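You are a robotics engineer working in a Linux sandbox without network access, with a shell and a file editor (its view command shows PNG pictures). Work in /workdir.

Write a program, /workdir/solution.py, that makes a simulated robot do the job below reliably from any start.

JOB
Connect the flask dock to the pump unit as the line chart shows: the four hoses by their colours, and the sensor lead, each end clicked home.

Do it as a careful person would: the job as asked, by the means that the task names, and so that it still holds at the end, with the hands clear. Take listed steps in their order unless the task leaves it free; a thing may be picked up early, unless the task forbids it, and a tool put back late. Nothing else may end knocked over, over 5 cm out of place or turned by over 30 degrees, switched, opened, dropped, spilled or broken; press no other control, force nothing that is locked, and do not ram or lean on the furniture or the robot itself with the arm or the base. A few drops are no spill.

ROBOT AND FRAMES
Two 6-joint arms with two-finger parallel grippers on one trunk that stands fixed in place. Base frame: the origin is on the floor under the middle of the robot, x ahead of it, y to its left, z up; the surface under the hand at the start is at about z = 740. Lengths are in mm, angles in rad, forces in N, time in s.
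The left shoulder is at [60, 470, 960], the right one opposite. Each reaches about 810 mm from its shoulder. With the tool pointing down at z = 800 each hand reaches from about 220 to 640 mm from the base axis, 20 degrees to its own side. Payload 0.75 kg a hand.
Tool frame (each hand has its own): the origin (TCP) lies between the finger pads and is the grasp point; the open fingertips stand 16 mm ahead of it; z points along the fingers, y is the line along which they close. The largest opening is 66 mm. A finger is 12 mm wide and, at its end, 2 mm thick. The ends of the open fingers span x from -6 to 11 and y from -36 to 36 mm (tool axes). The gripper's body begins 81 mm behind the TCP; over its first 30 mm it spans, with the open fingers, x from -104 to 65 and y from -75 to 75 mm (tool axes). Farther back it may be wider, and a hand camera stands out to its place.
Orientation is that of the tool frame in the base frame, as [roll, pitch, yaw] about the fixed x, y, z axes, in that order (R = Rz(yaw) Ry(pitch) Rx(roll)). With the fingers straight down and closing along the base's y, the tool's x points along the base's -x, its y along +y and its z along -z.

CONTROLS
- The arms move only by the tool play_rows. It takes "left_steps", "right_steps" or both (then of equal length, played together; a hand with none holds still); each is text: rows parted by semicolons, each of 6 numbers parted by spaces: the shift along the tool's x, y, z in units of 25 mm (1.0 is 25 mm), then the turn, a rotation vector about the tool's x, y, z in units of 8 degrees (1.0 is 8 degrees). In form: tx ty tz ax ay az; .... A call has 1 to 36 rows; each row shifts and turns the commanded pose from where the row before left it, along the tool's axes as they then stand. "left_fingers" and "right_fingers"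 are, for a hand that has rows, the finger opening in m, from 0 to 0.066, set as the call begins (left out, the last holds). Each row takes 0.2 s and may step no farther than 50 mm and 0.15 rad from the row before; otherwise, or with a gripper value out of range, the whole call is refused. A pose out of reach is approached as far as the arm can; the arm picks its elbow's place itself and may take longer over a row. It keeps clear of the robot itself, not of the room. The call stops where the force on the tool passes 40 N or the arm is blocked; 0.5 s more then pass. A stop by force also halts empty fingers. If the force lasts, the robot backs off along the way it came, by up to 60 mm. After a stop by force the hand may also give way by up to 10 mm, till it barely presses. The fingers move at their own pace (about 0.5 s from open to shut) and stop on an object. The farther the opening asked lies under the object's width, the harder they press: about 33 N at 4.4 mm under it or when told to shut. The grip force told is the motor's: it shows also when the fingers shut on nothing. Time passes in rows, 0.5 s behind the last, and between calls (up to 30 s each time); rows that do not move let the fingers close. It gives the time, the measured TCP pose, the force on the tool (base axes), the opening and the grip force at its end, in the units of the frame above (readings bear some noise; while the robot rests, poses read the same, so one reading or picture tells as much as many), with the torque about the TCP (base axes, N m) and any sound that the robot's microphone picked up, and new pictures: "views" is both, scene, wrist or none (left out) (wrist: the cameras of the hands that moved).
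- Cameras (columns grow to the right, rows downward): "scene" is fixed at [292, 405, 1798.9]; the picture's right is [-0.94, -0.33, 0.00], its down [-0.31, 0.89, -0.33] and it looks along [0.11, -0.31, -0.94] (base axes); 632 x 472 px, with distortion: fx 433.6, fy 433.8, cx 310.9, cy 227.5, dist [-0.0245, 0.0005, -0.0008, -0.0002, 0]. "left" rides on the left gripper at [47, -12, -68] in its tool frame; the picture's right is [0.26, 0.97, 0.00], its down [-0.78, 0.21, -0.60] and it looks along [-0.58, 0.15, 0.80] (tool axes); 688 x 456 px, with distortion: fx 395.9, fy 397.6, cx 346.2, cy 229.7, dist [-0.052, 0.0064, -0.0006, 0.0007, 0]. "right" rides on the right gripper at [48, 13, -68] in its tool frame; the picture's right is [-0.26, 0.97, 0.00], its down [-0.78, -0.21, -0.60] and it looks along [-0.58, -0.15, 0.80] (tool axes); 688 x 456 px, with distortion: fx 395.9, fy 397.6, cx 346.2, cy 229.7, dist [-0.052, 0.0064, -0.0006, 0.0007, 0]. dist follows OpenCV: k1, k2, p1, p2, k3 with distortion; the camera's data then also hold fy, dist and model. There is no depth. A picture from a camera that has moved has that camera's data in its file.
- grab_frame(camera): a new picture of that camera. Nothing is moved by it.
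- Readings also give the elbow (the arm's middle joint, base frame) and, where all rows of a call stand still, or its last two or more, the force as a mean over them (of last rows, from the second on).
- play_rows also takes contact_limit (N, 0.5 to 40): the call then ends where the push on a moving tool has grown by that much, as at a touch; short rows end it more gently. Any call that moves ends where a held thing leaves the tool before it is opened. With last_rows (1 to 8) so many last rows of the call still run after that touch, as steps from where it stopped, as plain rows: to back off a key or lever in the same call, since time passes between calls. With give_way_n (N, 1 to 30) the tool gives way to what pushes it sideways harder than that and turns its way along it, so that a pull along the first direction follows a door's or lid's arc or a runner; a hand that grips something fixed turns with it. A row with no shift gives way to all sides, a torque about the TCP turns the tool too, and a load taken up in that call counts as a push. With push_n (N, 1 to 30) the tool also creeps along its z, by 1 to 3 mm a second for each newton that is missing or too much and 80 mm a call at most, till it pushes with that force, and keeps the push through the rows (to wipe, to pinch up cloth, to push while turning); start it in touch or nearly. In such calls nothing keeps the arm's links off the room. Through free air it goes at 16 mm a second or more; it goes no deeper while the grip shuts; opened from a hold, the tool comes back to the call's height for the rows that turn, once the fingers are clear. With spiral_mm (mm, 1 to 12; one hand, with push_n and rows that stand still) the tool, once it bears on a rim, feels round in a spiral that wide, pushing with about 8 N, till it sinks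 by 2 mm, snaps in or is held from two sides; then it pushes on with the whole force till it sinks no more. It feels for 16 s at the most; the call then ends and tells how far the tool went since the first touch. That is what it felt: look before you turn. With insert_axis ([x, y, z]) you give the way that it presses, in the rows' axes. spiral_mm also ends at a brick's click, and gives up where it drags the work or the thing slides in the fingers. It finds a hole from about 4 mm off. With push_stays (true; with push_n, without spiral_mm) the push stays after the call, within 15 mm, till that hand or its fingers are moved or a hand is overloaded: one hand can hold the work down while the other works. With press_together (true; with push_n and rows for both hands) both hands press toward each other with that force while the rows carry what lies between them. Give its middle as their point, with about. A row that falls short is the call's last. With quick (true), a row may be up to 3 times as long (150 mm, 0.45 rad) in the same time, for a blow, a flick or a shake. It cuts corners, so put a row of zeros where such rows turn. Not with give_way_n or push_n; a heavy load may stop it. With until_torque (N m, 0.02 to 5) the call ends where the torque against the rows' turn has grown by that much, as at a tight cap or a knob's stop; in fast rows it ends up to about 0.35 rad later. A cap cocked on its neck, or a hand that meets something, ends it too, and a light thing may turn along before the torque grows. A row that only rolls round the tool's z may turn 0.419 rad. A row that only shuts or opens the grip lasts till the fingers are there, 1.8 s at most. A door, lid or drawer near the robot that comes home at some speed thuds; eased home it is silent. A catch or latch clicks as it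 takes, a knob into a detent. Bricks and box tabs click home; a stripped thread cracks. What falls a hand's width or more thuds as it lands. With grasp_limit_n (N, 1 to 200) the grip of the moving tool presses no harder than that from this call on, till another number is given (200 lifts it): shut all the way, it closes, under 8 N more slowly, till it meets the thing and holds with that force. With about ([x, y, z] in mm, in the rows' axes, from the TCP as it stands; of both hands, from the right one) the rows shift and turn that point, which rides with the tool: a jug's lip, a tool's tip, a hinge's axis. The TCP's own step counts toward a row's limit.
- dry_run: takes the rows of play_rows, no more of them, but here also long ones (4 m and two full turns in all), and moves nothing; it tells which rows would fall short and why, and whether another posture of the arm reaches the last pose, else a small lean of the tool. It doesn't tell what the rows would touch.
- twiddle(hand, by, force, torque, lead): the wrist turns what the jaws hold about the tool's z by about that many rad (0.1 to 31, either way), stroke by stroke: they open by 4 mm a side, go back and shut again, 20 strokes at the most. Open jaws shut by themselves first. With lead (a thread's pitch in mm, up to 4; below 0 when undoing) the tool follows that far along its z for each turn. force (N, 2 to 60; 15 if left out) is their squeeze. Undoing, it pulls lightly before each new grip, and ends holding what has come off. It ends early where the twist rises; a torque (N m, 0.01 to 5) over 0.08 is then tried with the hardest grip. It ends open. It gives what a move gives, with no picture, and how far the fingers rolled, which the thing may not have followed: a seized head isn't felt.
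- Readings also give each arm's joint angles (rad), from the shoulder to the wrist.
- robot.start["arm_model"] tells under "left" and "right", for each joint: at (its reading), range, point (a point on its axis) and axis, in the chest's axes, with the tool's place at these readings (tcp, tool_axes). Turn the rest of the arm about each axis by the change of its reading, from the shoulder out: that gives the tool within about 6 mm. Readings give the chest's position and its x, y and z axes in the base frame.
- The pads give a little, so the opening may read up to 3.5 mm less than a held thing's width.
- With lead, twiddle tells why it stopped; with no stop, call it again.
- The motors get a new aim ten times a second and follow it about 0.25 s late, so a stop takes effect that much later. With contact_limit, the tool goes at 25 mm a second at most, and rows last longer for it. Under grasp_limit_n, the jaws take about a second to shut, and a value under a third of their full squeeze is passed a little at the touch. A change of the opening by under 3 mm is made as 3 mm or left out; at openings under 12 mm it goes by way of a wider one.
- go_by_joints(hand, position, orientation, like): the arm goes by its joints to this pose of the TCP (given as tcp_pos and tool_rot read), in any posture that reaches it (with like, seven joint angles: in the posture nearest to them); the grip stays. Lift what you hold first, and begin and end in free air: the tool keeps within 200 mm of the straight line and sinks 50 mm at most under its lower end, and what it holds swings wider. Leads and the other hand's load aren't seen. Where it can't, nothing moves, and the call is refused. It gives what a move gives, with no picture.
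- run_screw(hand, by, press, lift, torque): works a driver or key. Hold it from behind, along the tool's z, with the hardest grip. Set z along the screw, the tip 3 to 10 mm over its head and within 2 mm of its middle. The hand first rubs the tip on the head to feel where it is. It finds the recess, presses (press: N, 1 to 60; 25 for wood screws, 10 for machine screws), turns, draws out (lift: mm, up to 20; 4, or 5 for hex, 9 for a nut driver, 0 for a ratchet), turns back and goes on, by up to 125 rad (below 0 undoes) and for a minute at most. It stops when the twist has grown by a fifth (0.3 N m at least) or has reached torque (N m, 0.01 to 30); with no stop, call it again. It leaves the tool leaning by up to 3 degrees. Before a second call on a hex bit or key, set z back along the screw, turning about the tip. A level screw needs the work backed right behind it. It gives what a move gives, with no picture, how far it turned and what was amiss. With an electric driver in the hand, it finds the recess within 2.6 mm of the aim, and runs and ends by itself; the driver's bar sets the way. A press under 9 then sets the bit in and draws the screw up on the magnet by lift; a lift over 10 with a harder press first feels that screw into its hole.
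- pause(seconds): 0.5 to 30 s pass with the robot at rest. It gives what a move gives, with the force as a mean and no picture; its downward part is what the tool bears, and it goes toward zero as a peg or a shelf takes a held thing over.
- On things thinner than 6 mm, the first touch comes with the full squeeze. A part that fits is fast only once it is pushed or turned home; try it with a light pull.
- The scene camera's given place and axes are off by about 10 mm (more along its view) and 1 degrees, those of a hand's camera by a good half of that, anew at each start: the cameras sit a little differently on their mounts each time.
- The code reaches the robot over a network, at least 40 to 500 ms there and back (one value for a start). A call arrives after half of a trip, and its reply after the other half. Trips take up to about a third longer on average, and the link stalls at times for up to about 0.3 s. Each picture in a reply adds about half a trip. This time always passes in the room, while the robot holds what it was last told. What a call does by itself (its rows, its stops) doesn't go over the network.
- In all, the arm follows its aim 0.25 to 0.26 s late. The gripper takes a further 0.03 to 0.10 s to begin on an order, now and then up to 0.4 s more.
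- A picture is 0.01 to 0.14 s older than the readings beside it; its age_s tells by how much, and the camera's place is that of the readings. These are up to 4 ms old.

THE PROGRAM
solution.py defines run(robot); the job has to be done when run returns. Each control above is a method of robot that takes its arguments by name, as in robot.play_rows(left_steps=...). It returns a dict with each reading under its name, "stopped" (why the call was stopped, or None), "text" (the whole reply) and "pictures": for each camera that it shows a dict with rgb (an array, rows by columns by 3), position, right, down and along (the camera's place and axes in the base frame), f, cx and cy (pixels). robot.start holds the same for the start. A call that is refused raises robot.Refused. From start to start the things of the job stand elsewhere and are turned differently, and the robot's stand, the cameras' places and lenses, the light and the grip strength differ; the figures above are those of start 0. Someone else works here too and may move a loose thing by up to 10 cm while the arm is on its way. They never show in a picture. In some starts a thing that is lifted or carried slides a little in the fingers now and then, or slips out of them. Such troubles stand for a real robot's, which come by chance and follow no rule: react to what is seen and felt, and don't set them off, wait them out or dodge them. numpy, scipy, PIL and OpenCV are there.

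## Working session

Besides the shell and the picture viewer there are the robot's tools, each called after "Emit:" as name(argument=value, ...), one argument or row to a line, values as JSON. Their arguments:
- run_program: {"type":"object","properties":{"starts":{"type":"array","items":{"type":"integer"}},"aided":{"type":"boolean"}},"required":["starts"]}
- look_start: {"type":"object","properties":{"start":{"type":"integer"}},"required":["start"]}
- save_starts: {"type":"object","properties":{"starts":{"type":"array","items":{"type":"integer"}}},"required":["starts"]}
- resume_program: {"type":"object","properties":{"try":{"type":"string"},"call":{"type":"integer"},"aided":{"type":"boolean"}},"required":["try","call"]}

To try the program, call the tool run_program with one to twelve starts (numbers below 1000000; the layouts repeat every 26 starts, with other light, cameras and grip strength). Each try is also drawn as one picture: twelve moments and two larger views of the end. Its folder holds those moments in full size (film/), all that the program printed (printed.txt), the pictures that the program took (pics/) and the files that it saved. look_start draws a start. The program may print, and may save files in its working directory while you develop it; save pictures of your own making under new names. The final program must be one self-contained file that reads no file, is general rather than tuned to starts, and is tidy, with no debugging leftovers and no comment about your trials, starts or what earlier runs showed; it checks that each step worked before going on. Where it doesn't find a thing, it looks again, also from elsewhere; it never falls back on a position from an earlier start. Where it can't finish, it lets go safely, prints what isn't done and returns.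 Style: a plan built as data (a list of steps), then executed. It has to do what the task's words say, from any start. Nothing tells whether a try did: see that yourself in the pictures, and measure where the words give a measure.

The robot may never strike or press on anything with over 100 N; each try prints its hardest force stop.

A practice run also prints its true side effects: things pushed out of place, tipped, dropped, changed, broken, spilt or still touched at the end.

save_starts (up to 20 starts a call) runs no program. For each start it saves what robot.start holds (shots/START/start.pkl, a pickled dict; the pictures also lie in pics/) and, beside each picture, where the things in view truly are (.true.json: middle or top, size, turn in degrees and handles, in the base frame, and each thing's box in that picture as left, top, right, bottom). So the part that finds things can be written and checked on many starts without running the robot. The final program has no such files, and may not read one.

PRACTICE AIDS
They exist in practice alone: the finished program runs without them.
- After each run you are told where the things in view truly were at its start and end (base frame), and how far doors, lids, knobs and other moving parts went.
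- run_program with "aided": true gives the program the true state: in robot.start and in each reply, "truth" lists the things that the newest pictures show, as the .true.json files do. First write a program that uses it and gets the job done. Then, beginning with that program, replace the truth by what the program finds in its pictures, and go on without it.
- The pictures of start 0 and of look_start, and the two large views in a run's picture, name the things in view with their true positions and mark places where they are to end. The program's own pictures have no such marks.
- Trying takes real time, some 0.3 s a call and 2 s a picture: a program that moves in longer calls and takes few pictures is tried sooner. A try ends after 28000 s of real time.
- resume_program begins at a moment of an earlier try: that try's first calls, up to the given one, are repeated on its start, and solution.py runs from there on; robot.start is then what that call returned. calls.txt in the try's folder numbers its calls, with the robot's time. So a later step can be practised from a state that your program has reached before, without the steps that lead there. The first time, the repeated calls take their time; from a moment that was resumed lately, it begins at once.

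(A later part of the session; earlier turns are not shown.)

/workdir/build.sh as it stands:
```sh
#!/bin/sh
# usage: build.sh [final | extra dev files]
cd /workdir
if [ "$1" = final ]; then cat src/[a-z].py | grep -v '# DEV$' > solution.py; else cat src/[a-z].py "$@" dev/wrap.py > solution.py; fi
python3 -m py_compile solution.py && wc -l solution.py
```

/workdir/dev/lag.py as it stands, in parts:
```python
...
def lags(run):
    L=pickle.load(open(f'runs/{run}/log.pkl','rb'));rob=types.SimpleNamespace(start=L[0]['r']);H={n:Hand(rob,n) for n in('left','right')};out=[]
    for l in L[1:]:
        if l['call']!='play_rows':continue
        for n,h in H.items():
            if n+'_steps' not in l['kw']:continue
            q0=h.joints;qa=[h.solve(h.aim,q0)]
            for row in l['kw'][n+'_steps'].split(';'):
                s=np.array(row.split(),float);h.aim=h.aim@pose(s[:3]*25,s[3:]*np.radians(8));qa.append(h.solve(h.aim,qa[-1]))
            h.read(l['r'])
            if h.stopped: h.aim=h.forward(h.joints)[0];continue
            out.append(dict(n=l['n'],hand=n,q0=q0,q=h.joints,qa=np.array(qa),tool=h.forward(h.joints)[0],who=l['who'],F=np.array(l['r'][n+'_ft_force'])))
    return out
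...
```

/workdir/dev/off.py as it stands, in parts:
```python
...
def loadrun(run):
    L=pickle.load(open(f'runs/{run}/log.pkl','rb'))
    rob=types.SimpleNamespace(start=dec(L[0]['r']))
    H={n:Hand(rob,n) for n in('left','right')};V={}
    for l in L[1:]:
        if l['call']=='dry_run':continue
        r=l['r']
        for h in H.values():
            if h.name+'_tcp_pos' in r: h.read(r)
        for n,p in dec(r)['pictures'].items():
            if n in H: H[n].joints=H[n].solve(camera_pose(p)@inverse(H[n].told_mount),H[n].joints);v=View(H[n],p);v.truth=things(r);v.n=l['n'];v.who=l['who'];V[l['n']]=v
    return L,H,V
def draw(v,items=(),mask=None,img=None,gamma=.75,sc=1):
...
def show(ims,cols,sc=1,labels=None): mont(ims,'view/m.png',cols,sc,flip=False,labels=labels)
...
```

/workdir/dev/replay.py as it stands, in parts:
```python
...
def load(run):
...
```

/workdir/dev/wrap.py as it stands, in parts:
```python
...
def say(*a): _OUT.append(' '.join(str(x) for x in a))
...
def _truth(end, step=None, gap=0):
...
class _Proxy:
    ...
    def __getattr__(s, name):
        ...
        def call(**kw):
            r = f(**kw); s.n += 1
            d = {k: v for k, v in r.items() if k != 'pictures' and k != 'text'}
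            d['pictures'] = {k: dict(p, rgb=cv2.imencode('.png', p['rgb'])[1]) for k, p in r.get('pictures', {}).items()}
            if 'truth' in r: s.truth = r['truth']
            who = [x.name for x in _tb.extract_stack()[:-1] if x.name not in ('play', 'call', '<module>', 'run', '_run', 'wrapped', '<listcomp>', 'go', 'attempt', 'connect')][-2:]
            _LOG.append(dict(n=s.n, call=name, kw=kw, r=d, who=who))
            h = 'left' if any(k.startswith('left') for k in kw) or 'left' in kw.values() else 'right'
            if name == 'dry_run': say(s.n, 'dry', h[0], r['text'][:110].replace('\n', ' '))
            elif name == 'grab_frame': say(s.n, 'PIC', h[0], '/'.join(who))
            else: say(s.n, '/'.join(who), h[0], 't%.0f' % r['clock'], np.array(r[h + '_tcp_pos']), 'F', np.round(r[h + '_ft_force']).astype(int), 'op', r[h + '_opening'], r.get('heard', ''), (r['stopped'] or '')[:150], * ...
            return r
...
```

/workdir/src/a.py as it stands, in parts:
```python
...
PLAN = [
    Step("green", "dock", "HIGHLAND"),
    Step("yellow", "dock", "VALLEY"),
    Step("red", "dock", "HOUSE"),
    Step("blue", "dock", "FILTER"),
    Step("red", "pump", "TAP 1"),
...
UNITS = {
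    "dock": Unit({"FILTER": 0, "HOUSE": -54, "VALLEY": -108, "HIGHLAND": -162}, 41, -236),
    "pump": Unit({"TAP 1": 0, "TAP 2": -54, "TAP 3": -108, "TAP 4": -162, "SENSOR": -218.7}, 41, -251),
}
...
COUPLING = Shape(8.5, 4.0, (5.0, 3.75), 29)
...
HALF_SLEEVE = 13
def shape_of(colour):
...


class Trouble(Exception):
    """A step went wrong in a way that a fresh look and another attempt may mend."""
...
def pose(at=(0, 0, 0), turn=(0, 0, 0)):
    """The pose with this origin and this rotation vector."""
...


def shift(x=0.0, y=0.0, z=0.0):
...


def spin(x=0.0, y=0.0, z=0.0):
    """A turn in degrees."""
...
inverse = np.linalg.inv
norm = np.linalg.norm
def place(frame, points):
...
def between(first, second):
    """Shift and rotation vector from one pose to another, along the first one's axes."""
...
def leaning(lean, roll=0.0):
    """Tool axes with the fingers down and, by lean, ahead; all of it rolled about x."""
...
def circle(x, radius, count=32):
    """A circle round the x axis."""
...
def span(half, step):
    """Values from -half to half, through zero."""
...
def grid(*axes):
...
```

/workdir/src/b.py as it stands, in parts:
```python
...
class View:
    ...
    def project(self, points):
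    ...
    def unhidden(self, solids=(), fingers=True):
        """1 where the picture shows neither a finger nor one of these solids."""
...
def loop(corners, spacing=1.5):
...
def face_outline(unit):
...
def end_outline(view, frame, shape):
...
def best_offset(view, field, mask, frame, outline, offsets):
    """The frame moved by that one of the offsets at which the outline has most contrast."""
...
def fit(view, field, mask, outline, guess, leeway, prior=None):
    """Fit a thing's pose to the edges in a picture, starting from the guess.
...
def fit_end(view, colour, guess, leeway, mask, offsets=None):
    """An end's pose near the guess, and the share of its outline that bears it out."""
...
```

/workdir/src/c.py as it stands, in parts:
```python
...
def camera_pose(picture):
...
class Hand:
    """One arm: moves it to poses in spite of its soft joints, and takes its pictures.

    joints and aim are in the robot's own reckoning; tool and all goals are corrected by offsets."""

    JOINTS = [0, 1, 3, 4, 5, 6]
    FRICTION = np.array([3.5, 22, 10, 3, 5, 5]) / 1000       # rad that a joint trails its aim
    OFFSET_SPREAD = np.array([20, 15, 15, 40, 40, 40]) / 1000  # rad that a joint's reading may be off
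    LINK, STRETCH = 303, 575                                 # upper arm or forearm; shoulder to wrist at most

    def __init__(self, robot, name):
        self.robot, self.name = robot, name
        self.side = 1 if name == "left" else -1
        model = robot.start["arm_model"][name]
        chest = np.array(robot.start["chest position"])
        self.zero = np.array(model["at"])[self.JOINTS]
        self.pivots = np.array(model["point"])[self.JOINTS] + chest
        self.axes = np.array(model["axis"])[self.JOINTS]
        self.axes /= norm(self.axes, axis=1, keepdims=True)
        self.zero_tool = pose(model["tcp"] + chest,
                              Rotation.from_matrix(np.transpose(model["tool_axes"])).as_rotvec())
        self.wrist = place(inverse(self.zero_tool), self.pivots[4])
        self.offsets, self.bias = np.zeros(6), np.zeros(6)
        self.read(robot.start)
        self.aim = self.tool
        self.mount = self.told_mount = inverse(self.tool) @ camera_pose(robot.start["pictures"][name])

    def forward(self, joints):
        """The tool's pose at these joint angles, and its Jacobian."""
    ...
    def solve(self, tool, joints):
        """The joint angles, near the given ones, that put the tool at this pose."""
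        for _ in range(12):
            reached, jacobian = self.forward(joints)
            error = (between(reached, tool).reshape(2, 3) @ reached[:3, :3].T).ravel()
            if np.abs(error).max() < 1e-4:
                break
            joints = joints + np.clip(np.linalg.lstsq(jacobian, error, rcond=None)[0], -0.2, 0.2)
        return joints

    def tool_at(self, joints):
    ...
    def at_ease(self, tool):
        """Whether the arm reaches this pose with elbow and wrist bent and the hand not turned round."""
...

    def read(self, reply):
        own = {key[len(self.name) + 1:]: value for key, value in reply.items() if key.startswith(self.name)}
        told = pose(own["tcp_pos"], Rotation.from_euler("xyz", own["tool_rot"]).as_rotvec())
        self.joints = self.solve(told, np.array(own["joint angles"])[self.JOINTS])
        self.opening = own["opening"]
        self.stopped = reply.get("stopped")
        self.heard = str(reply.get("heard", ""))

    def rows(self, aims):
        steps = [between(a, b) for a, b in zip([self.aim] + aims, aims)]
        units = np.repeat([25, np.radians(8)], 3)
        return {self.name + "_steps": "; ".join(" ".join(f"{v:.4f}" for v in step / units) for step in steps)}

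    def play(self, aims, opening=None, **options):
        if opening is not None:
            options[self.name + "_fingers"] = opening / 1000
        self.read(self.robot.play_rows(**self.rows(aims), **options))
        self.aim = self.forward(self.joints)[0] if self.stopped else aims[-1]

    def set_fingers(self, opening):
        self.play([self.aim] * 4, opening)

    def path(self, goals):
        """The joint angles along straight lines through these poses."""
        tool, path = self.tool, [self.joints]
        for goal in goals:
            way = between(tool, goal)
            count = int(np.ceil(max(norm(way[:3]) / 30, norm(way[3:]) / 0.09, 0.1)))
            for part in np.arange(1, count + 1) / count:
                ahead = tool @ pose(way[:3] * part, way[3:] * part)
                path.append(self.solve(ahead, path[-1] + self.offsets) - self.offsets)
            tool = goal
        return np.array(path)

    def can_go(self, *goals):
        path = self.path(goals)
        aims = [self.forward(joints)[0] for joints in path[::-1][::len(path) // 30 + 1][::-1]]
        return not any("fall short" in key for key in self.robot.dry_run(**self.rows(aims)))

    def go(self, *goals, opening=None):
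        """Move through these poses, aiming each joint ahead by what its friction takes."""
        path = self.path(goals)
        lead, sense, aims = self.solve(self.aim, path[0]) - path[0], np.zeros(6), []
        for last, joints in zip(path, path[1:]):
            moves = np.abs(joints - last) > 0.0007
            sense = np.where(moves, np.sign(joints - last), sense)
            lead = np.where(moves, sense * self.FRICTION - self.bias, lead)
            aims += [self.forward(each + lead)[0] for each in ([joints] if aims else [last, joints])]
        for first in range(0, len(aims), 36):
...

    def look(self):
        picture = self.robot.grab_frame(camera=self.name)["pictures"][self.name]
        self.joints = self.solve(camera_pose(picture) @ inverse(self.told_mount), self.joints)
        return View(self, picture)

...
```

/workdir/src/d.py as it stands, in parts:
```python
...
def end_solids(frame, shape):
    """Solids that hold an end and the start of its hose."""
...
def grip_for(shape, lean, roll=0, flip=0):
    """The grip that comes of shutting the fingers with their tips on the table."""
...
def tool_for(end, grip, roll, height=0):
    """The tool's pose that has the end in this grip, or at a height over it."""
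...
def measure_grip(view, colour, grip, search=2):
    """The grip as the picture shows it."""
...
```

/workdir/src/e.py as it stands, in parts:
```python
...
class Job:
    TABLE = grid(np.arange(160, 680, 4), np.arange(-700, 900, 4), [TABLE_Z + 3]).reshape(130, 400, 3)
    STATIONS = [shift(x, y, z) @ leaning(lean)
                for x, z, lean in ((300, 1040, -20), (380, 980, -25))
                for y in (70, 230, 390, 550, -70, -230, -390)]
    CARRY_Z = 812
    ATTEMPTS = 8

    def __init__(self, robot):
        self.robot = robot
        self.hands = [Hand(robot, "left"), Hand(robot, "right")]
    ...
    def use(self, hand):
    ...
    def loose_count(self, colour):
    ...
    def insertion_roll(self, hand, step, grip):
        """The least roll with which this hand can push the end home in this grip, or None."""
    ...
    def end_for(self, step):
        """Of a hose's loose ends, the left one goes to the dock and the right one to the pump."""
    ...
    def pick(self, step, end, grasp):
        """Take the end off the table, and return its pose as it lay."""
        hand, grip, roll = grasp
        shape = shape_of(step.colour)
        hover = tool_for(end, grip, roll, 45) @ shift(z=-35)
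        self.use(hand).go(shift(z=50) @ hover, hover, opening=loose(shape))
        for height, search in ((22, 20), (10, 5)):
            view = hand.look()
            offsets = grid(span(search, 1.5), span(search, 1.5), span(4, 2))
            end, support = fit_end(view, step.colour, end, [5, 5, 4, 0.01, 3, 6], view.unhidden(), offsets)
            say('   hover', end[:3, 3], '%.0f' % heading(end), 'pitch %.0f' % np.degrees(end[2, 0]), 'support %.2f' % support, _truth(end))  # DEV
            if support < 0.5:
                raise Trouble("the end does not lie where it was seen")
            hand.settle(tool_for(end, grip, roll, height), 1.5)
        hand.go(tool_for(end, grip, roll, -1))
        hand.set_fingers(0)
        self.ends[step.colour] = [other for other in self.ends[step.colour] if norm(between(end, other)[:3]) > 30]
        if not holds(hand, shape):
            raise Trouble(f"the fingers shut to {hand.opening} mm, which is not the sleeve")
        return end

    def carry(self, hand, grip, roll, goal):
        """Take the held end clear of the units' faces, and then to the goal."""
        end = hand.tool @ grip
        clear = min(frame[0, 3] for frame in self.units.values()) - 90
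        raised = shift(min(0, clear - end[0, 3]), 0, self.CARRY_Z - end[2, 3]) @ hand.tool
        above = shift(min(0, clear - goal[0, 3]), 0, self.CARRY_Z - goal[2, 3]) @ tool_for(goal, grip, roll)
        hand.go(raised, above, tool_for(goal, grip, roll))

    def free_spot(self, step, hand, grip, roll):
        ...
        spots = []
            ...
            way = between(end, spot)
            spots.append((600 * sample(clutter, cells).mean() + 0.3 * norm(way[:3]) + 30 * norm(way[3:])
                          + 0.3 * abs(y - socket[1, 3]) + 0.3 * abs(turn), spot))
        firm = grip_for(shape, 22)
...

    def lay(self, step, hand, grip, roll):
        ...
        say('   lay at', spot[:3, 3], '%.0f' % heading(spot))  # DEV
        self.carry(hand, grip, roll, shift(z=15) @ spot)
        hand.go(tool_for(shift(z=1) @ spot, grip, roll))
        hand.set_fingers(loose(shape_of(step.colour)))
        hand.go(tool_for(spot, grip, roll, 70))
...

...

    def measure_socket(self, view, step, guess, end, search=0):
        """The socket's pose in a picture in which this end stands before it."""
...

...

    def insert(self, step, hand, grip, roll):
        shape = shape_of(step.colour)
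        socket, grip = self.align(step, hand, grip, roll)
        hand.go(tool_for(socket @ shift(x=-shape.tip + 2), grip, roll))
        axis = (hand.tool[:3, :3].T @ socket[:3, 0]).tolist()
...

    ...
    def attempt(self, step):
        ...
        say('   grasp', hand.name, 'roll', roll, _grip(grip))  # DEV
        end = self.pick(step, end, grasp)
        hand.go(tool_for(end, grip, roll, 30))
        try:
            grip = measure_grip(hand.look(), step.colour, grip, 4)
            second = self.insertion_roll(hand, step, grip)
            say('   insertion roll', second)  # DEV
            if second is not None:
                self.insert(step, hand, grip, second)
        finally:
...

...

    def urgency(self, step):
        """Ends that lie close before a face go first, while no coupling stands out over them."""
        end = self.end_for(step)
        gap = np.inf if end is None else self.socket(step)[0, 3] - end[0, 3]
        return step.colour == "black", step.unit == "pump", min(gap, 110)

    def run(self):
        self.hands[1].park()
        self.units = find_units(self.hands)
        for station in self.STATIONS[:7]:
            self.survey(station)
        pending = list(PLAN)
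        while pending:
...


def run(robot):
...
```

View /workdir/runs/020_start18/film.png

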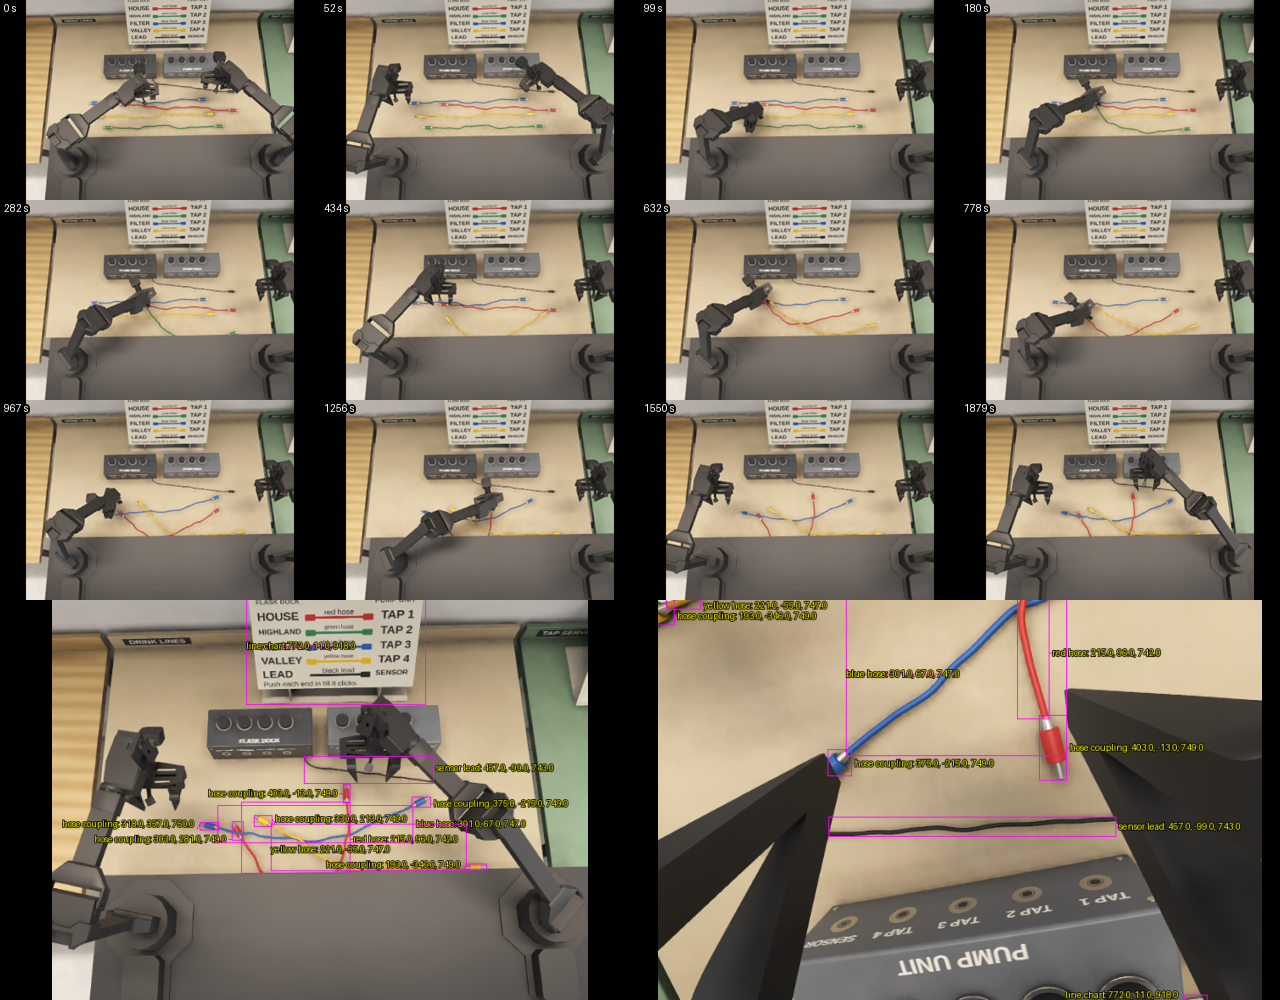

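```bash
cd /workdir; grep -v "^   ends" runs/020_start18/out.txt | grep -B14 Traceback | cut -c1-220; cat > dev/t9.py <<'E'
from lag import *
np.set_printoptions(precision=0)
k=0
for x in lags('020_start18'):
    if np.abs(x['qa'][-1]-x['q']).max()>.06 and k<12: k+=1;print(x['n'],x['hand'],x['who'],'lag',(x['qa'][-1]-x['q'])*1e3,x['tool'][:3,3],np.round(x['q']*100))
E
python3 dev/t9.py
```

```text
1279 survey/look_from r t1858 [ 301.6 -401.1 1035.4] F [1 1 3] op 65.3  
1280 PIC r look_from/look
1281 use/park r t1860 [ 301.5 -410.3 1050.1] F [ 0  1 -3] op 65.3  
1282 survey/look_from l t1861 [ 303.3  393.  1034.7] F [1 0 2] op 65.8  
1283 PIC l look_from/look
1284 survey/look_from l t1864 [ 302.8  554.1 1036.3] F [-4 -2 -2] op 65.8  
1285 PIC l look_from/look
1286 use/park l t1867 [ 301.7  402.2 1048.5] F [-4  1 -3] op 65.8  
1287 survey/look_from r t1870 [378.  -65.8 964.6] F [-5 -4 -1] op 65.3  
1288 PIC r look_from/look
1289 use/park r t1872 [378.1 -65.1 970.2] F [-2 -2 -1] op 65.3  
1290 survey/look_from l t1875 [386.5  80.4 973.8] F [-7 18 -1] op 65.8  
1291 PIC l look_from/look
1292 use/park l t1879 [ 299.3  403.9 1050.8] F [ 5 -1  2] op 65.8  
Traceback (most recent call last):
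1038 left ['survey', 'look_from'] lag [  5.  27. -75.   8.  42.  16.] [381.  70. 964.] [ 78.  94.  43.  33. 207.  86.]
1206 left ['survey', 'look_from'] lag [  3.  25. -68.  10.  33.  16.] [379.  72. 975.] [ 79.  92.  43.  32. 209.  86.]
1287 right ['survey', 'look_from'] lag [ -3. -60. 131. -13. -70. -24.] [378. -66. 965.] [ 82. 104.  24.  28. 218.  95.]
1289 right ['use', 'park'] lag [ -568. -1172.  1567.  -289.  -353.  -722.] [378. -65. 970.] [ 82. 102.  25.  28. 217.  95.]
1290 left ['survey', 'look_from'] lag [ 24.  34. -66.  24.  15.  15.] [386.  80. 974.] [ 77.  92.  44.  31. 209.  87.]
```

```bash
cd /workdir; python3 - <<'E'
c=open('src/c.py').read()
c=c.replace("np.array([3.5, 22, 10, 3, 5, 5]) / 1000       #","np.array([3, 16, 7, 3, 4, 4]) / 1000            #")
c=c.replace('''            if np.abs(error).max() < 1e-4:
                break
            joints = joints + np.clip(np.linalg.lstsq(jacobian, error, rcond=None)[0], -0.2, 0.2)
        return joints
''','''            if np.abs(error).max() < 1e-4:
                return joints
            joints = joints + np.clip(np.linalg.lstsq(jacobian, error, rcond=None)[0], -0.2, 0.2)
        raise Trouble(f"a pose is beyond the {self.name} arm's reach")
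''').replace("for _ in range(12):\n            reached","for _ in range(25):\n            reached")
c=c.replace('''        told = pose(own["tcp_pos"], Rotation.from_euler("xyz", own["tool_rot"]).as_rotvec())
        self.joints = self.solve(told, np.array(own["joint angles"])[self.JOINTS])
        self.opening = own["opening"]
''','''        self.joints = np.array(own["joint angles"])[self.JOINTS]
        self.refine(pose(own["tcp_pos"], Rotation.from_euler("xyz", own["tool_rot"]).as_rotvec()))
        self.opening = own["opening"]
        self.force = np.array(own["ft_force"])
''')
c=c.replace('''    def read(self, reply):''','''    def refine(self, told):
        """Adjust the joint angles to the tool's pose as the robot tells it."""
        reached, jacobian = self.forward(self.joints)
        error = (between(reached, told).reshape(2, 3) @ reached[:3, :3].T).ravel()
        weighted = jacobian.T * np.repeat([1, 4e4], 3)
        self.joints = self.joints + np.linalg.solve(weighted @ jacobian + np.eye(6), weighted @ error)

    def read(self, reply):''')
c=c.replace("self.joints = self.solve(camera_pose(picture) @ inverse(self.told_mount), self.joints)","self.refine(camera_pose(picture) @ inverse(self.told_mount))")
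old=c[c.index('    def rows('):c.index('    def look(')]
new='''    def rows(self, aims):
        """The rows that lead from the present aim through these joint angles."""
        poses = [self.forward(aim)[0] for aim in [self.aim, *aims]]
        steps = [between(a, b) / np.repeat([25, np.radians(8)], 3) for a, b in zip(poses, poses[1:])]
        return {self.name + "_steps": "; ".join(" ".join(f"{value:.4f}" for value in step) for step in steps)}

    def play(self, aims, opening=None, **options):
        if opening is not None:
            options[self.name + "_fingers"] = opening / 1000
        self.read(self.robot.play_rows(**self.rows(aims), **options))
        self.aim = self.joints if self.stopped else aims[-1]

    def set_fingers(self, opening):
        for _ in range(2):
            self.play([self.aim] * 3, opening)
            if not self.stopped:
                return

    def path(self, goals):
        """The joint angles along straight lines through these poses."""
        tool, path = self.tool, [self.joints]
        for goal in goals:
            way = between(tool, goal)
            count = int(np.ceil(max(norm(way[:3]) / 30, norm(way[3:]) / 0.09, 0.1)))
            for part in np.arange(1, count + 1) / count:
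                ahead = tool @ pose(way[:3] * part, way[3:] * part)
                path.append(self.solve(ahead, path[-1] + self.offsets) - self.offsets)
            tool = goal
        return np.array(path)

    def can_go(self, *goals):
        try:
            path = self.path(goals)
        except Trouble:
            return False
        reply = self.robot.dry_run(**self.rows(path[::-1][::len(path) // 30 + 1][::-1]))
        return not any("fall short" in key for key in reply)

    def go(self, *goals, opening=None):
        """Move through these poses, aiming each joint ahead by what its friction takes."""
        path = self.path(goals)
        lead, sense, aims = np.clip(self.aim - self.joints, -0.03, 0.03), np.zeros(6), []
        for last, joints in zip(path, path[1:]):
            moves = np.abs(joints - last) > 0.001
            sense = np.where(moves, np.sign(joints - last), sense)
            lead = np.where(moves, sense * self.FRICTION + self.sag, lead)
            if not aims:
                count = int(np.abs(last + lead - self.aim).max() / 0.05) + 1
                aims += list(np.linspace(self.aim, last + lead, count + 1)[1:])
            aims.append(joints + lead)
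        aims.append(aims[-1])
        for first in range(0, len(aims), 36):
            self.play(aims[first:first + 36], opening)
            if self.stopped:
                raise Trouble(f"the {self.name} hand {self.stopped}")
        if norm(self.tool[:3, 3] - goals[-1][:3, 3]) > 25:
            raise Trouble(f"the {self.name} hand fell short")
        if norm(self.force) < 10:
            slid = (self.joints - path[-2]) * sense > 0.003
            self.sag += 0.6 * slid * np.clip(path[-1] - self.joints, -0.01, 0.01)

    def settle(self, goal, within):
        for _ in range(3):
            self.go(goal)
            if norm(self.tool[:3, 3] - goal[:3, 3]) < within:
                return

'''
c=c.replace(old,new)
c=c.replace("self.offsets, self.bias = np.zeros(6), np.zeros(6)","self.offsets, self.sag = np.zeros(6), np.zeros(6)").replace("self.aim = self.tool\n        self.mount","self.aim = self.joints\n        self.mount")
c=c.replace("joints and aim are in the robot's own reckoning; tool and all goals are corrected by offsets.","joints (as read) and aim (as commanded) are the robot's own angles. The true ones are\n    larger by offsets, and tool and all goals are true poses.")
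open('src/c.py','w').write(c)

e=open('src/e.py').read()
old=e[e.index('    STATIONS = '):e.index('    CARRY_Z')]
new='''    STATIONS = ([shift(300, y, 1040) @ leaning(-20) for y in (70, 230, 390, 550, -70, -230, -390)]
                + [shift(280, y, 980) @ spin(z=-y / 12) @ leaning(-15) for y in (30, 300, 620, -30, -300, -520)])
'''
e=e.replace(old,new)
e=e.replace('''        for height, search in ((22, 20), (10, 5)):
            view = hand.look()
''','''        for search, height, within in ((20, 22, 5), (5, 11, 1.5)):
            view = hand.look()
''').replace("hand.settle(tool_for(end, grip, roll, height), 1.5)\n        hand.go(tool_for(end, grip, roll, -1))\n","""hand.settle(tool_for(end, grip, roll, height), within)
        free = hand.force[2]
        for height in (1.5, -0.5, -2.5):
            hand.go(tool_for(end, grip, roll, height))
            if hand.force[2] > max(free, 2) + 3:
                break
""")
e=e.replace("for frame in self.units.values()) - 90","for frame in self.units.values()) - 70")
e=e.replace('''0.3 * norm(way[:3]) + 30 * norm(way[3:])
                          + 0.3 * abs(y - socket[1, 3]) + 0.3 * abs(turn), spot))''','''0.5 * norm(way[:3]) + 35 * norm(way[3:])
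                          + 0.1 * abs(y - socket[1, 3]) + 0.1 * abs(turn), spot))''')
e=e.replace('''        self.carry(hand, grip, roll, shift(z=15) @ spot)
        hand.go(tool_for(shift(z=1) @ spot, grip, roll))
''','''        self.carry(hand, grip, roll, shift(z=12) @ spot)
        hand.go(tool_for(shift(z=3) @ spot, grip, roll))
''')
old=e[e.index('    def measure_socket('):e.index('    def insert(')]
new='''    def measure_socket(self, view, step, guess, leeway, search, end=None):
        """The socket's pose in a picture, in which an end may stand before it."""
        unit = UNITS[step.unit]
        outline = face_outline(unit) - [0, unit.sockets[step.socket], 0, 0, 0, 0]
        solids = [] if end is None else end_solids(end, shape_of(step.colour))
        for other in self.done:
            if other != step:
                home = guess @ inverse(self.socket(step)) @ self.socket(other) @ shift(x=-HALF_SLEEVE)
                solids += end_solids(home, shape_of(other.colour))[::2]
        field, mask = view.field("brass"), view.unhidden(solids)
        start = best_offset(view, field, mask, guess, outline, grid(*[span(search, 1.5)] * 3))
        socket, hits = fit(view, field, mask, outline, start, np.repeat(leeway, 3), guess)
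        say('   socket', socket[:3, 3], np.degrees(between(self.socket(step), socket)[3:]), 'hits %d/%d' % (hits.sum(), len(hits)))  # DEV
        if hits.sum() < 20 or hits.mean() < 0.4:
            raise Trouble("the socket is not to be made out")
        return socket

    def sight(self, step, hand, grip, roll):
        """The socket's pose as the empty hand sees it from where it will plug the end in."""
        socket = self.socket(step)
        station = tool_for(socket @ shift(x=-60, z=12), grip, roll)
        self.use(hand).go(shift(x=-40, z=60) @ station, station, opening=66)
        socket = self.measure_socket(hand.look(), step, socket, (15, 2), 15)
        hand.go(shift(x=-40, z=60) @ station)
        return socket

    def align(self, step, hand, grip, roll, socket):
        """Bring the tip right before the socket's mouth; return the socket's pose and the grip."""
        shape = shape_of(step.colour)
        self.carry(hand, grip, roll, socket @ shift(x=-shape.tip - 20))
        for _ in range(5):
            view = hand.look()
            grip = measure_grip(view, step.colour, grip)
            socket = self.measure_socket(view, step, socket, (1, 0.2), 3, hand.tool @ grip)
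            miss = between(socket, hand.tool @ grip @ shift(x=shape.tip))
            say('   miss', miss[:3], np.degrees(miss[4:]), _truth(hand.tool @ grip, step, -miss[0]))  # DEV
            if miss[0] > -8 and norm(miss[1:3]) < 1.2 and norm(miss[4:]) < np.radians(1.5):
                break
            hand.settle(tool_for(socket @ shift(x=-shape.tip - 5), grip, roll), 1)
        return socket, grip

'''
e=e.replace(old,new)
e=e.replace("def insert(self, step, hand, grip, roll):","def insert(self, step, hand, grip, roll, socket):").replace("self.align(step, hand, grip, roll)\n","self.align(step, hand, grip, roll, socket)\n")
e=e.replace('''        end = self.pick(step, end, grasp)
''','''        second = self.insertion_roll(hand, step, grip)
        socket = None if second is None else self.sight(step, hand, grip, second)
        end = self.pick(step, end, grasp)
''').replace('''            if second is not None:
                self.insert(step, hand, grip, second)''','''            if socket is not None and second is not None:
                self.insert(step, hand, grip, second, socket)''')
old=e[e.index('    def urgency('):e.index('    def run(self)')]
new='''    def urgency(self, step):
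        """The hoses go before the lead. Ends close before a face go first, while no coupling stands
        out over them. Else a begun hose is finished, or that end is taken which pushes its hose least."""
        end, unit = self.end_for(step), UNITS[step.unit]
        if end is None:
            return step.colour == "black", 110, True, np.inf
        x, y, _ = place(inverse(self.units[step.unit]), end[:3, 3])
        gap = min(-x, 110) if unit.right - 40 < y < unit.left + 40 else 110
        inward = (y - unit.sockets[step.socket]) * (1 if step.unit == "dock" else -1)
        return step.colour == "black", gap, self.loose_count(step.colour) > 1, inward

'''
e=e.replace(old,new)
open('src/e.py','w').write(e)
E
cat > dev/short.py <<'E'

class _Stop(Exception): pass
_w = Job.withdraw; _count = [0]
def _withdraw(self):
    _count[0] += 1
    if _count[0] > _MAXT: raise _Stop()
    _w(self)
Job.withdraw = _withdraw
_MAXT = 2
E
sed -i 's/H\[n\].joints=H\[n\].solve(camera_pose(p)@inverse(H\[n\].told_mount),H\[n\].joints)/H[n].refine(camera_pose(p)@inverse(H[n].told_mount))/' dev/off.py
sed -i "s/'<listcomp>', /'<listcomp>', '_run_code', '_run_module_as_main', /" dev/wrap.py
./build.sh dev/short.py; python3 - <<'E'
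import sys;sys.path.insert(0,'dev')
from off import *
rob=types.SimpleNamespace(start=pickle.load(open(f'shots/0/start.pkl','rb')));J=Job(rob)
print([J.hands[int(s[1,3]<0)].at_ease(s) for s in J.STATIONS])
E
```

```text
1067 solution.py
[np.True_, np.True_, np.True_, np.True_, np.True_, np.True_, np.True_, np.True_, np.True_, np.True_, np.True_, np.True_, np.True_]
```

Emit:
run_program(
  starts=[18],
  aided=true,
)

```text
start 18: the program crashed; ended at 179 s after 94 calls; force stops 0; side effects: none; picture: runs/021_start18/film.png
truly, at the start (base frame, mm): red hose middle [341.0, -39.0, 743.0]; hose coupling middle [362.0, 258.0, 748.0], turned -5.0 degrees; hose coupling middle [320.0, -335.0, 748.0], turned -7.0 degrees; green hose middle [236.0, 42.0, 743.0]; hose coupling middle [238.0, 339.0, 748.0], turned -178.0 degrees; hose coupling middle [235.0, -255.0, 748.0], turned -12.0 degrees; blue hose middle [379.0, 121.0, 743.0]; hose coupling middle [374.0, 418.0, 748.0], turned -178.0 degrees; hose coupling middle [383.0, -175.0, 748.0], turned -169.0 degrees; yellow hose middle [300.0, 87.0, 743.0]; hose coupling middle [299.0, 384.0, 748.0], turned -177.0 degrees; hose coupling middle [302.0, -210.0, 748.0], turned -1.0 degrees; sensor lead middle [457.0, -99.0, 743.0]; sensor plug middle [426.0, -335.0, 747.0], turned 176.0 degrees
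truly, at the end (base frame, mm): red hose middle [315.0, 45.0, 745.0]; hose coupling middle [422.0, 306.0, 749.0], turned -62.0 degrees; hose coupling middle [324.0, -243.0, 749.0], turned -169.0 degrees; green hose middle [236.0, 42.0, 743.0]; hose coupling middle [238.0, 339.0, 748.0], turned -178.0 degrees; hose coupling middle [235.0, -255.0, 748.0], turned -12.0 degrees; blue hose middle [379.0, 121.0, 743.0]; hose coupling middle [374.0, 419.0, 749.0], turned -179.0 degrees; hose coupling middle [383.0, -175.0, 749.0], turned 1.0 degrees; yellow hose middle [276.0, 83.0, 743.0]; hose coupling middle [300.0, 376.0, 749.0], turned 171.0 degrees; hose coupling middle [302.0, -211.0, 748.0], turned 7.0 degrees; sensor lead middle [457.0, -99.0, 743.0]; sensor plug middle [426.0, -335.0, 747.0], turned 176.0 degrees
red to HOUSE: the left hand fell short
red to HOUSE: the left hand fell short
Traceback (most recent call last):
  File "solution.py", line 973, in connect
    self.attempt(step)
    ~~~~~~~~~~~~^^^^^^
  File "solution.py", line 952, in attempt
    end = self.find(step)
  File "solution.py", line 809, in find
    self.survey(station)
    ~~~~~~~~~~~^^^^^^^^^
  File "solution.py", line 797, in survey
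    self.note(self.use(self.hands[int(station[1, 3] < 0)]).look_from(station))
              ~~~~~~~~~~~~~~~~~~~~~~~~~~~~~~~~~~~~~~~~~~~~~~~~~~~~~~^^^^^^^^^
  File "solution.py", line 565, in look_from
    self.go(station, opening=66)
    ~~~~~~~^^^^^^^^^^^^^^^^^^^^^
  File "solution.py", line 548, in go
    raise Trouble(f"the {self.name} hand fell short")
<run_path>.Trouble: the left hand fell short

During handling of the above exception, another exception occurred:

Traceback (most recent call last):
  File "solution.py", line 1063, in run
    try: _run(p)
         ~~~~^^^
  File "solution.py", line 1013, in run
    Job(robot).run()
    ~~~~~~~~~~~~~~^^
  File "solution.py", line 1007, in run
    self.connect(step)
    ~~~~~~~~~~~~^^^^^^
  File "solution.py", line 977, in connect
    self.withdraw()
    ~~~~~~~~~~~~~^^
  File "solution.py", line 1020, in _withdraw
    _w(self)
    ~~^^^^^^
  File "solution.py", line 984, in withdraw
    hand.go(hand.tool @ shift(z=-20), shift(-25, 0, 60) @ hand.tool @ shift(z=-20))
    ~~~~~~~^^^^^^^^^^^^^^^^^^^^^^^^^^^^^^^^^^^^^^^^^^^^^^^^^^^^^^^^^^^^^^^^^^^^^^^^
  File "solution.py", line 532, in go
    path = self.path(goals)
  File "solution.py", line 518, in path
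    path.append(self.solve(ahead, path[-1] + self.offsets) - self.offsets)
                ~~~~~~~~~~^^^^^^^^^^^^^^^^^^^^^^^^^^^^^^^^
  File "solution.py", line 457, in solve
    raise Trouble(f"a pose is beyond the {self.name} arm's reach")
<run_path>.Trouble: a pose is beyond the left arm's reach
```

```bash
cd /workdir; cat > so <<'E'
#!/bin/sh
# so RUN [from to]: step log without survey noise
awk '/^STEP/{n++} n>=1' /workdir/runs/$1/out.txt | grep -vE "^   ends|PIC|dry . every|survey/look|use/park|^  File|^    " | sed -n "${2:-1},${3:-70}p" | sed -E 's/stopped in row [0-9]+ \([a-z]+ hand\): //; s/; the commanded.*//; s/ +/ /g' | cut -c1-150
E
chmod +x so; ./so 021_start18
```

```text
STEP red dock HOUSE
 grasp left roll 0 at [ 1.2 0. 12.4] lean 22.0 yaw 0.0 corner 6.4 -4.8
55 sight l t95 [446.1 250.6 806.7] F [-4 2 2] op 66.0 
 socket [510. 255.4 786.1] [-0.1 0.7 -0.1] hits 230/236
57 sight l t98 [406.9 255. 868.2] F [ 3 -3 -3] op 66.0 
58 pick l t102 [362.4 241.7 839.8] F [ 2 -1 1] op 25.3 
 hover [363.1 254.6 754.1] 87 pitch 4 support 0.78 TRUE [362, 258, 748] tilt 90
60 pick/settle l t104 [363.2 249.5 786.2] F [-3 4 1] op 25.3 
 hover [363.5 255.5 751.5] 86 pitch 4 support 0.91 TRUE [362, 258, 748] tilt 90
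62 pick/settle l t106 [363.4 251.1 772.7] F [-2 1 2] op 25.3 
63 pick l t107 [364.1 253.5 762.3] F [-4 3 2] op 25.3 
64 pick l t108 [363.8 251.7 760.9] F [-4 4 3] op 25.3 
65 pick l t110 [365.2 251.4 759.9] F [-3 2 5] op 25.5 
66 pick/set_fingers l t111 [365. 251.3 759.9] F [-3 3 5] op 15.4 
67 l t113 [364.1 250.6 790.9] F [ 0 0 -4] op 15.4 
 grip at [-0.3 -0.1 13.4] lean 21.6 yaw -0.8 corner 4.7 -4.5 support 0.62
 insertion roll 0
69 align/carry l t118 [454.2 253. 795.2] F [-4 2 1] op 15.4 
 grip at [-0.2 -0.2 13.1] lean 20.7 yaw -1.0 corner 4.8 -4.8 support 0.63
 socket [510.1 255.2 786. ] [-0.1 0.7 -0.1] hits 91/101
 miss [-22.4 -2. -0.9] [-0.6 -0.2] TRUE [460, 253, 785] tilt 85
71 align/settle l t120 [470.2 254.5 794.4] F [-4 2 0] op 15.4 
72 align/settle l t121 [471. 255.6 795.1] F [ 0 -1 -2] op 15.4 
73 align/settle l t123 [472.7 254.8 796.2] F [ 2 -1 -2] op 15.4 
 grip at [-0.2 -0.2 13.2] lean 21.1 yaw -1.0 corner 4.8 -4.7 support 0.59
 socket [510.3 255.1 785.9] [-0.2 0.8 0. ] hits 95/97
 miss [-4.3 -0. -0.3] [ 0.2 -0.3] TRUE [478, 255, 786] tilt 84
75 insert l t124 [477.6 256.3 795.3] F [-5 2 1] op 15.4 
76 insert l t130 [489.9 254. 796. ] F [ 1 -2 4] op 15.4 it sank and bears again, or is held from two sides
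 pushed [-16.9 -0.7 -0.2] TRUE [494, 254, 786] tilt 88
77 insert l t148 [493. 253.6 795.5] F [-17 8 -8] op 15.2 [2.9, -0.1, -0.6]
 pushed [-14.5 -0.9 -0.8] TRUE [495, 254, 785] tilt 89
78 insert l t150 [467.8 247.9 807.6] F [ 5 -4 -3] op 15.4 
 lay at [403.9 233.7 748.5] 0
80 lay/carry l t153 [418.1 224.3 787.9] F [1 0 3] op 15.4 
TROUBLE the left hand fell short
81 withdraw/set_fingers l t154 [417.5 223.4 787. ] F [ 0 -1 1] op 24.4 
82 _withdraw/withdraw l t156 [403.3 214.9 881.3] F [ 4 -4 -2] op 24.4 
TROUBLE the left hand fell short
94 withdraw/set_fingers l t179 [ 327.6 57.1 1065.4] F [-2 1 1] op 66.0 
Traceback (most recent call last):
<run_path>.Trouble: the left hand fell short

During handling of the above exception, another exception occurred:

Traceback (most recent call last):
<run_path>.Trouble: a pose is beyond the left arm's reach
```

```bash
cd /workdir; cat > dev/t9.py <<'E'
from replay import *
from lag import lags
L,H,V,J=load('021_start18');h=H['left'];step=PLAN[2]
for l in L:
    if 73<=l['n']<=78 and l['call']=='play_rows':
        h.read(l['r']);print(l['n'],h.tool[:3,3],np.degrees(between(leaning(21),h.tool)[3:]@leaning(21)[:3,:3].T),l['r']['left_ft_force'],l['r']['left_moment'],l['r'].get('left_mean force'),[k for k in l['r'] if 'left' not in k and 'right' not in k])
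ims=[]
def crop(v,fr,im,sc,half=85):
    c=(v.project(fr[:3,3])+.5)*sc;h,w=im.shape[:2];c=np.array([w-c[0],h-c[1]]).astype(int);r=half*sc
    im=cv2.copyMakeBorder(im,r,r,r,r,0);return im[c[1]:c[1]+2*r,c[0]:c[0]+2*r]
v=V[74];g=measure_grip(v,'red',grip_for(COUPLING,22));fr=v.tool@g
def rims(fr): return [(fr,np.vstack([loop(circle(x,r),1) for x,r in((-13,7.5),(-12,8.5),(-25,3.75),(29,4))]))]
ims.append(crop(v,fr,draw(v,[(fr,end_outline(v,fr,COUPLING))]+rims(fr),sc=4),4))
v=V[61];fr,s=fit_end(v,'red',pose([363.5,255.5,751.5])@spin(z=86),[5,5,4,.01,3,6],v.unhidden());ims.append(crop(v,fr,draw(v,[(fr,end_outline(v,fr,COUPLING))]+rims(fr),sc=4),4))
show(ims,2)
# stiffness from wrench readings
for run in('020_start18','021_start18','019_start5'):
  O=lags(run);LL={l['n']:l for l in pickle.load(open(f'runs/{run}/log.pkl','rb'))};hh=Hand(types.SimpleNamespace(start=LL[0]['r']),'left');A=[];B=[]
  for x in O:
    if x['hand']=='left' and x['n']<(670 if run[2]=='0' else 76):
        r=LL[x['n']]['r'];A.append(-hh.forward(x['q'])[1].T@np.r_[r['left_ft_force'],np.array(r['left_moment'])*1e3]/1e3);B.append((x['qa'][-1]-x['q'])*1e3)
  A=np.array(A);B=np.array(B);s=''
  for j in range(6): p=np.polyfit(A[:,j],B[:,j],1);s+=' K %.0f off %.0f ±%.1f |'%(1e3/p[0],p[1],np.std(B[:,j]-np.polyval(p,A[:,j])))
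  print(s)
E
sed -i 's/h.aim=h.aim@pose(s\[:3\]\*25,s\[3:\]\*np.radians(8));qa.append(h.solve(h.aim,qa\[-1\]))/T=T@pose(s[:3]*25,s[3:]*np.radians(8));qa.append(sv(h,T,qa[-1]))/; s/q0=h.joints;qa=\[h.solve(h.aim,q0)\]/q0=h.joints;T=getattr(h,"T",h.forward(h.aim)[0]);qa=[sv(h,T,q0)]/; s/if h.stopped: h.aim=h.forward(h.joints)\[0\];continue/h.T=h.forward(h.joints)[0] if h.stopped else T\n            if h.stopped: continue/' dev/lag.py
sed -i '1a def sv(h,T,q):\n    try: return h.solve(T,q)\n    except Trouble: return q' dev/lag.py
python3 dev/t9.py; grep -E "push" runs/013_start1/out.txt | cut -c1-150 | head -24
```

```text
73 [472.3 255.2 798.7] [-0.   0.9  1.2] [2.4, -0.8, -2.4] [0.07, 0.12, 0.1] None ['stopped', 'clock', 'chest position', 'chest axes', 'truth', 'pictures']
75 [477.3 256.7 797.8] [-0.1  1.1  1.4] [-4.9, 2.4, 0.9] [-0.06, -0.09, -0.03] None ['stopped', 'clock', 'chest position', 'chest axes', 'truth', 'pictures']
76 [489.6 254.1 798.6] [0.7 4.6 2.1] [0.9, -1.7, 3.5] [0.03, -0.11, 0.03] [-13.56, 3.17, 1.63] ['stopped', 'clock', 'chest position', 'chest axes', 'truth', 'pictures']
77 [492.5 253.5 798.1] [3.1 7.4 2.4] [-17.2, 8.5, -7.5] [-0.06, 0.18, -0.01] [-14.13, 5.08, -0.19] ['stopped', 'clock', 'chest position', 'chest axes', 'truth', 'pictures']
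78 [467.1 247.9 810. ] [3.6 6.4 2. ] [5.2, -3.6, -3.3] [-0.06, -0.08, -0.06] None ['stopped', 'clock', 'chest position', 'chest axes', 'truth', 'pictures']
   grip at [-0.2 -0.1 13.3] lean 21.2 yaw -0.7 support 0.59
 K 314 off -0 ±4.0 | K 145 off -3 ±14.4 | K 195 off -1 ±5.5 | K 271 off 1 ±8.1 | K 268 off -1 ±7.7 | K 66 off -1 ±7.5 |
 K -9509 off 1 ±5.3 | K 147 off 4 ±14.7 | K 201 off -1 ±5.5 | K 117 off -6 ±6.6 | K -5480 off -0 ±4.8 | K 44 off 5 ±6.3 |
 K -498 off -2 ±4.2 | K -51 off -10 ±15.0 | K 224 off -4 ±6.6 | K 30 off -2 ±6.6 | K -2144 off 3 ±4.8 | K -15 off -1 ±5.7 |
19 push5,0 t 36.8 p [489.2 140.2 798. ] cmd-p [10.3  5.7 -0.1] lag [ 16  -7   7  27  14 -11] F [-11.8, 4.2, 1.9] op 15.2 33.2  
20 push10,0 t 38.1 p [491.7 140.2 798.2] cmd-p [13.4  9.2  2.6] lag [ 24  -3   8  31  10 -11] F [-12.7, 1.1, 0.3] op 15.2 33.0  
21 push14,0 t 39.5 p [492.1 140.2 798.1] cmd-p [17.5 12.2  5. ] lag [ 32   0   9  37  12 -12] F [-15.7, -1.2, 0.4] op 15.2 33.0  
22 push14,-1 t 41.0 p [492.9 140.2 798. ] cmd-p [16.7 12.6  5.1] lag [34  4  2 29 19  6] F [-13.9, -0.5, 3.2] op 15.2 33.0  
23 push14,-2 t 42.3 p [493.4 140.5 798.1] cmd-p [16.1 12.8  5. ] lag [35  7 -4 25 27  6] F [-13.3, -1.1, 3.8] op 15.2 32.5  
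24 push14,-3 t 43.6 p [493.8 140.8 797.6] cmd-p [15.7 13.   5.5] lag [35  8 -1 20 20 10] F [-15.4, -1.4, 10.4] op 15.2 32.8  
25 push14,-4 t 45.0 p [494.1 141.4 797. ] cmd-p [15.4 12.9  6.1] lag [33 10 -5 27 22  2] F [-13.6, -2.7, 9.4] op 15.2 32.8  
26 push14,-5 t 46.3 p [494.3 141.8 796.9] cmd-p [15.2 13.   6.2] lag [32 11 -7 34 23 -3] F [-13.6, -2.1, 8.6] op 15.2 32.9  
27 push14,-6 t 47.7 p [494.2 141.9 796.9] cmd-p [15.3 13.4  6.2] lag [34 11 -6 28 21 10] F [-12.8, -1.1, 9.4] op 15.2 33.2  
28 push14,-7 t 49.1 p [494.5 142.2 796.9] cmd-p [15.  13.6  6.2] lag [ 34  13 -11  28  28   9] F [-12.8, -2.2, 10.3] op 15.2 32.5  
29 push14,-6 t 50.5 p [494.5 142.2 796.9] cmd-p [15.  13.1  6.2] lag [ 31   9  -4  37  17 -17] F [-14.3, -1.5, 9.2] op 15.2 33.0  
30 push14,-5 t 51.9 p [494.5 142.1 796.9] cmd-p [15.  12.7  6.2] lag [ 29   7   2  38   8 -13] F [-15.4, -1.1, 5.8] op 15.2 33.0  
31 push14,-4 t 53.3 p [494.3 141.9 797. ] cmd-p [15.2 12.4  6.1] lag [ 28   4   8  38   0 -18] F [-11.6, -2.1, -2.8] op 15.2 33.1  
32 push14,-3 t 54.6 p [494.1 141.6 797.1] cmd-p [15.4 12.2  6. ] lag [ 29   3  11  30  -1 -17] F [-11.0, -1.1, -4.3] op 15.2 33.1  
33 push14,-2 t 56.0 p [494.2 141.4 797.3] cmd-p [15.3 11.9  5.8] lag [ 29   1  15  24  -6 -14] F [-13.7, -1.0, -3.6] op 15.2 32.9  
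34 push14,-1 t 57.3 p [494.4 141.2 797.4] cmd-p [15.2 11.6  5.7] lag [ 28   2  10  31   1 -29] F [-12.2, -0.4, -4.6] op 15.2 32.7  
35 push14,0 t 58.7 p [494.4 140.9 797.5] cmd-p [15.2 11.5  5.6] lag [ 26   0  14  36  -5 -35] F [-12.6, -1.1, -4.4] op 15.2 33.3  
36 push14,1 t 60.0 p [494.5 140.7 797.6] cmd-p [15.1 11.2  5.5] lag [ 28   0  15  26  -5 -30] F [-12.9, 0.7, -1.5] op 15.4 33.2  
37 push14,2 t 61.4 p [494.7 140.5 797.7] cmd-p [15.  10.9  5.4] lag [ 28   0  15  25  -3 -33] F [-13.5, 0.9, -1.7] op 15.4 33.3  
38 push14,3 t 62.7 p [494.9 140.5 797.8] cmd-p [14.9 10.4  5.3] lag [ 26  -2  17  26  -6 -40] F [-14.5, 2.9, -1.0] op 15.6 32.8  
39 push20,-3 t 64.1 p [496.6 141.4 797.3] cmd-p [19.5 16.9  9.3] lag [43 14 -2 29 18 -4] F [-12.9, -5.6, 5.4] op 15.4 32.7  
40 push25,-3 t 65.5 p [498.5 141.6 797.4] cmd-p [23.1 20.5 12.2] lag [ 49  16   3  39  10 -12] F [-13.8, -6.8, -1.0] op 15.4 33.1  {'heard': 'snap'}
41 push12,-3 t 66.8 p [498.5 141.4 797.2] cmd-p [ 8.8 11.   4.7] lag [22 11 -7 21  3 -8] F [-6.8, -2.2, 7.3] op 15.4 33.2  
42 push0,-3 t 68.2 p [498.3 141.3 797.2] cmd-p [-4.5  2.6 -2.2] lag [ -3   4 -15   5  -4  -7] F [6.4, -4.0, 5.4] op 15.4 33.1  
```

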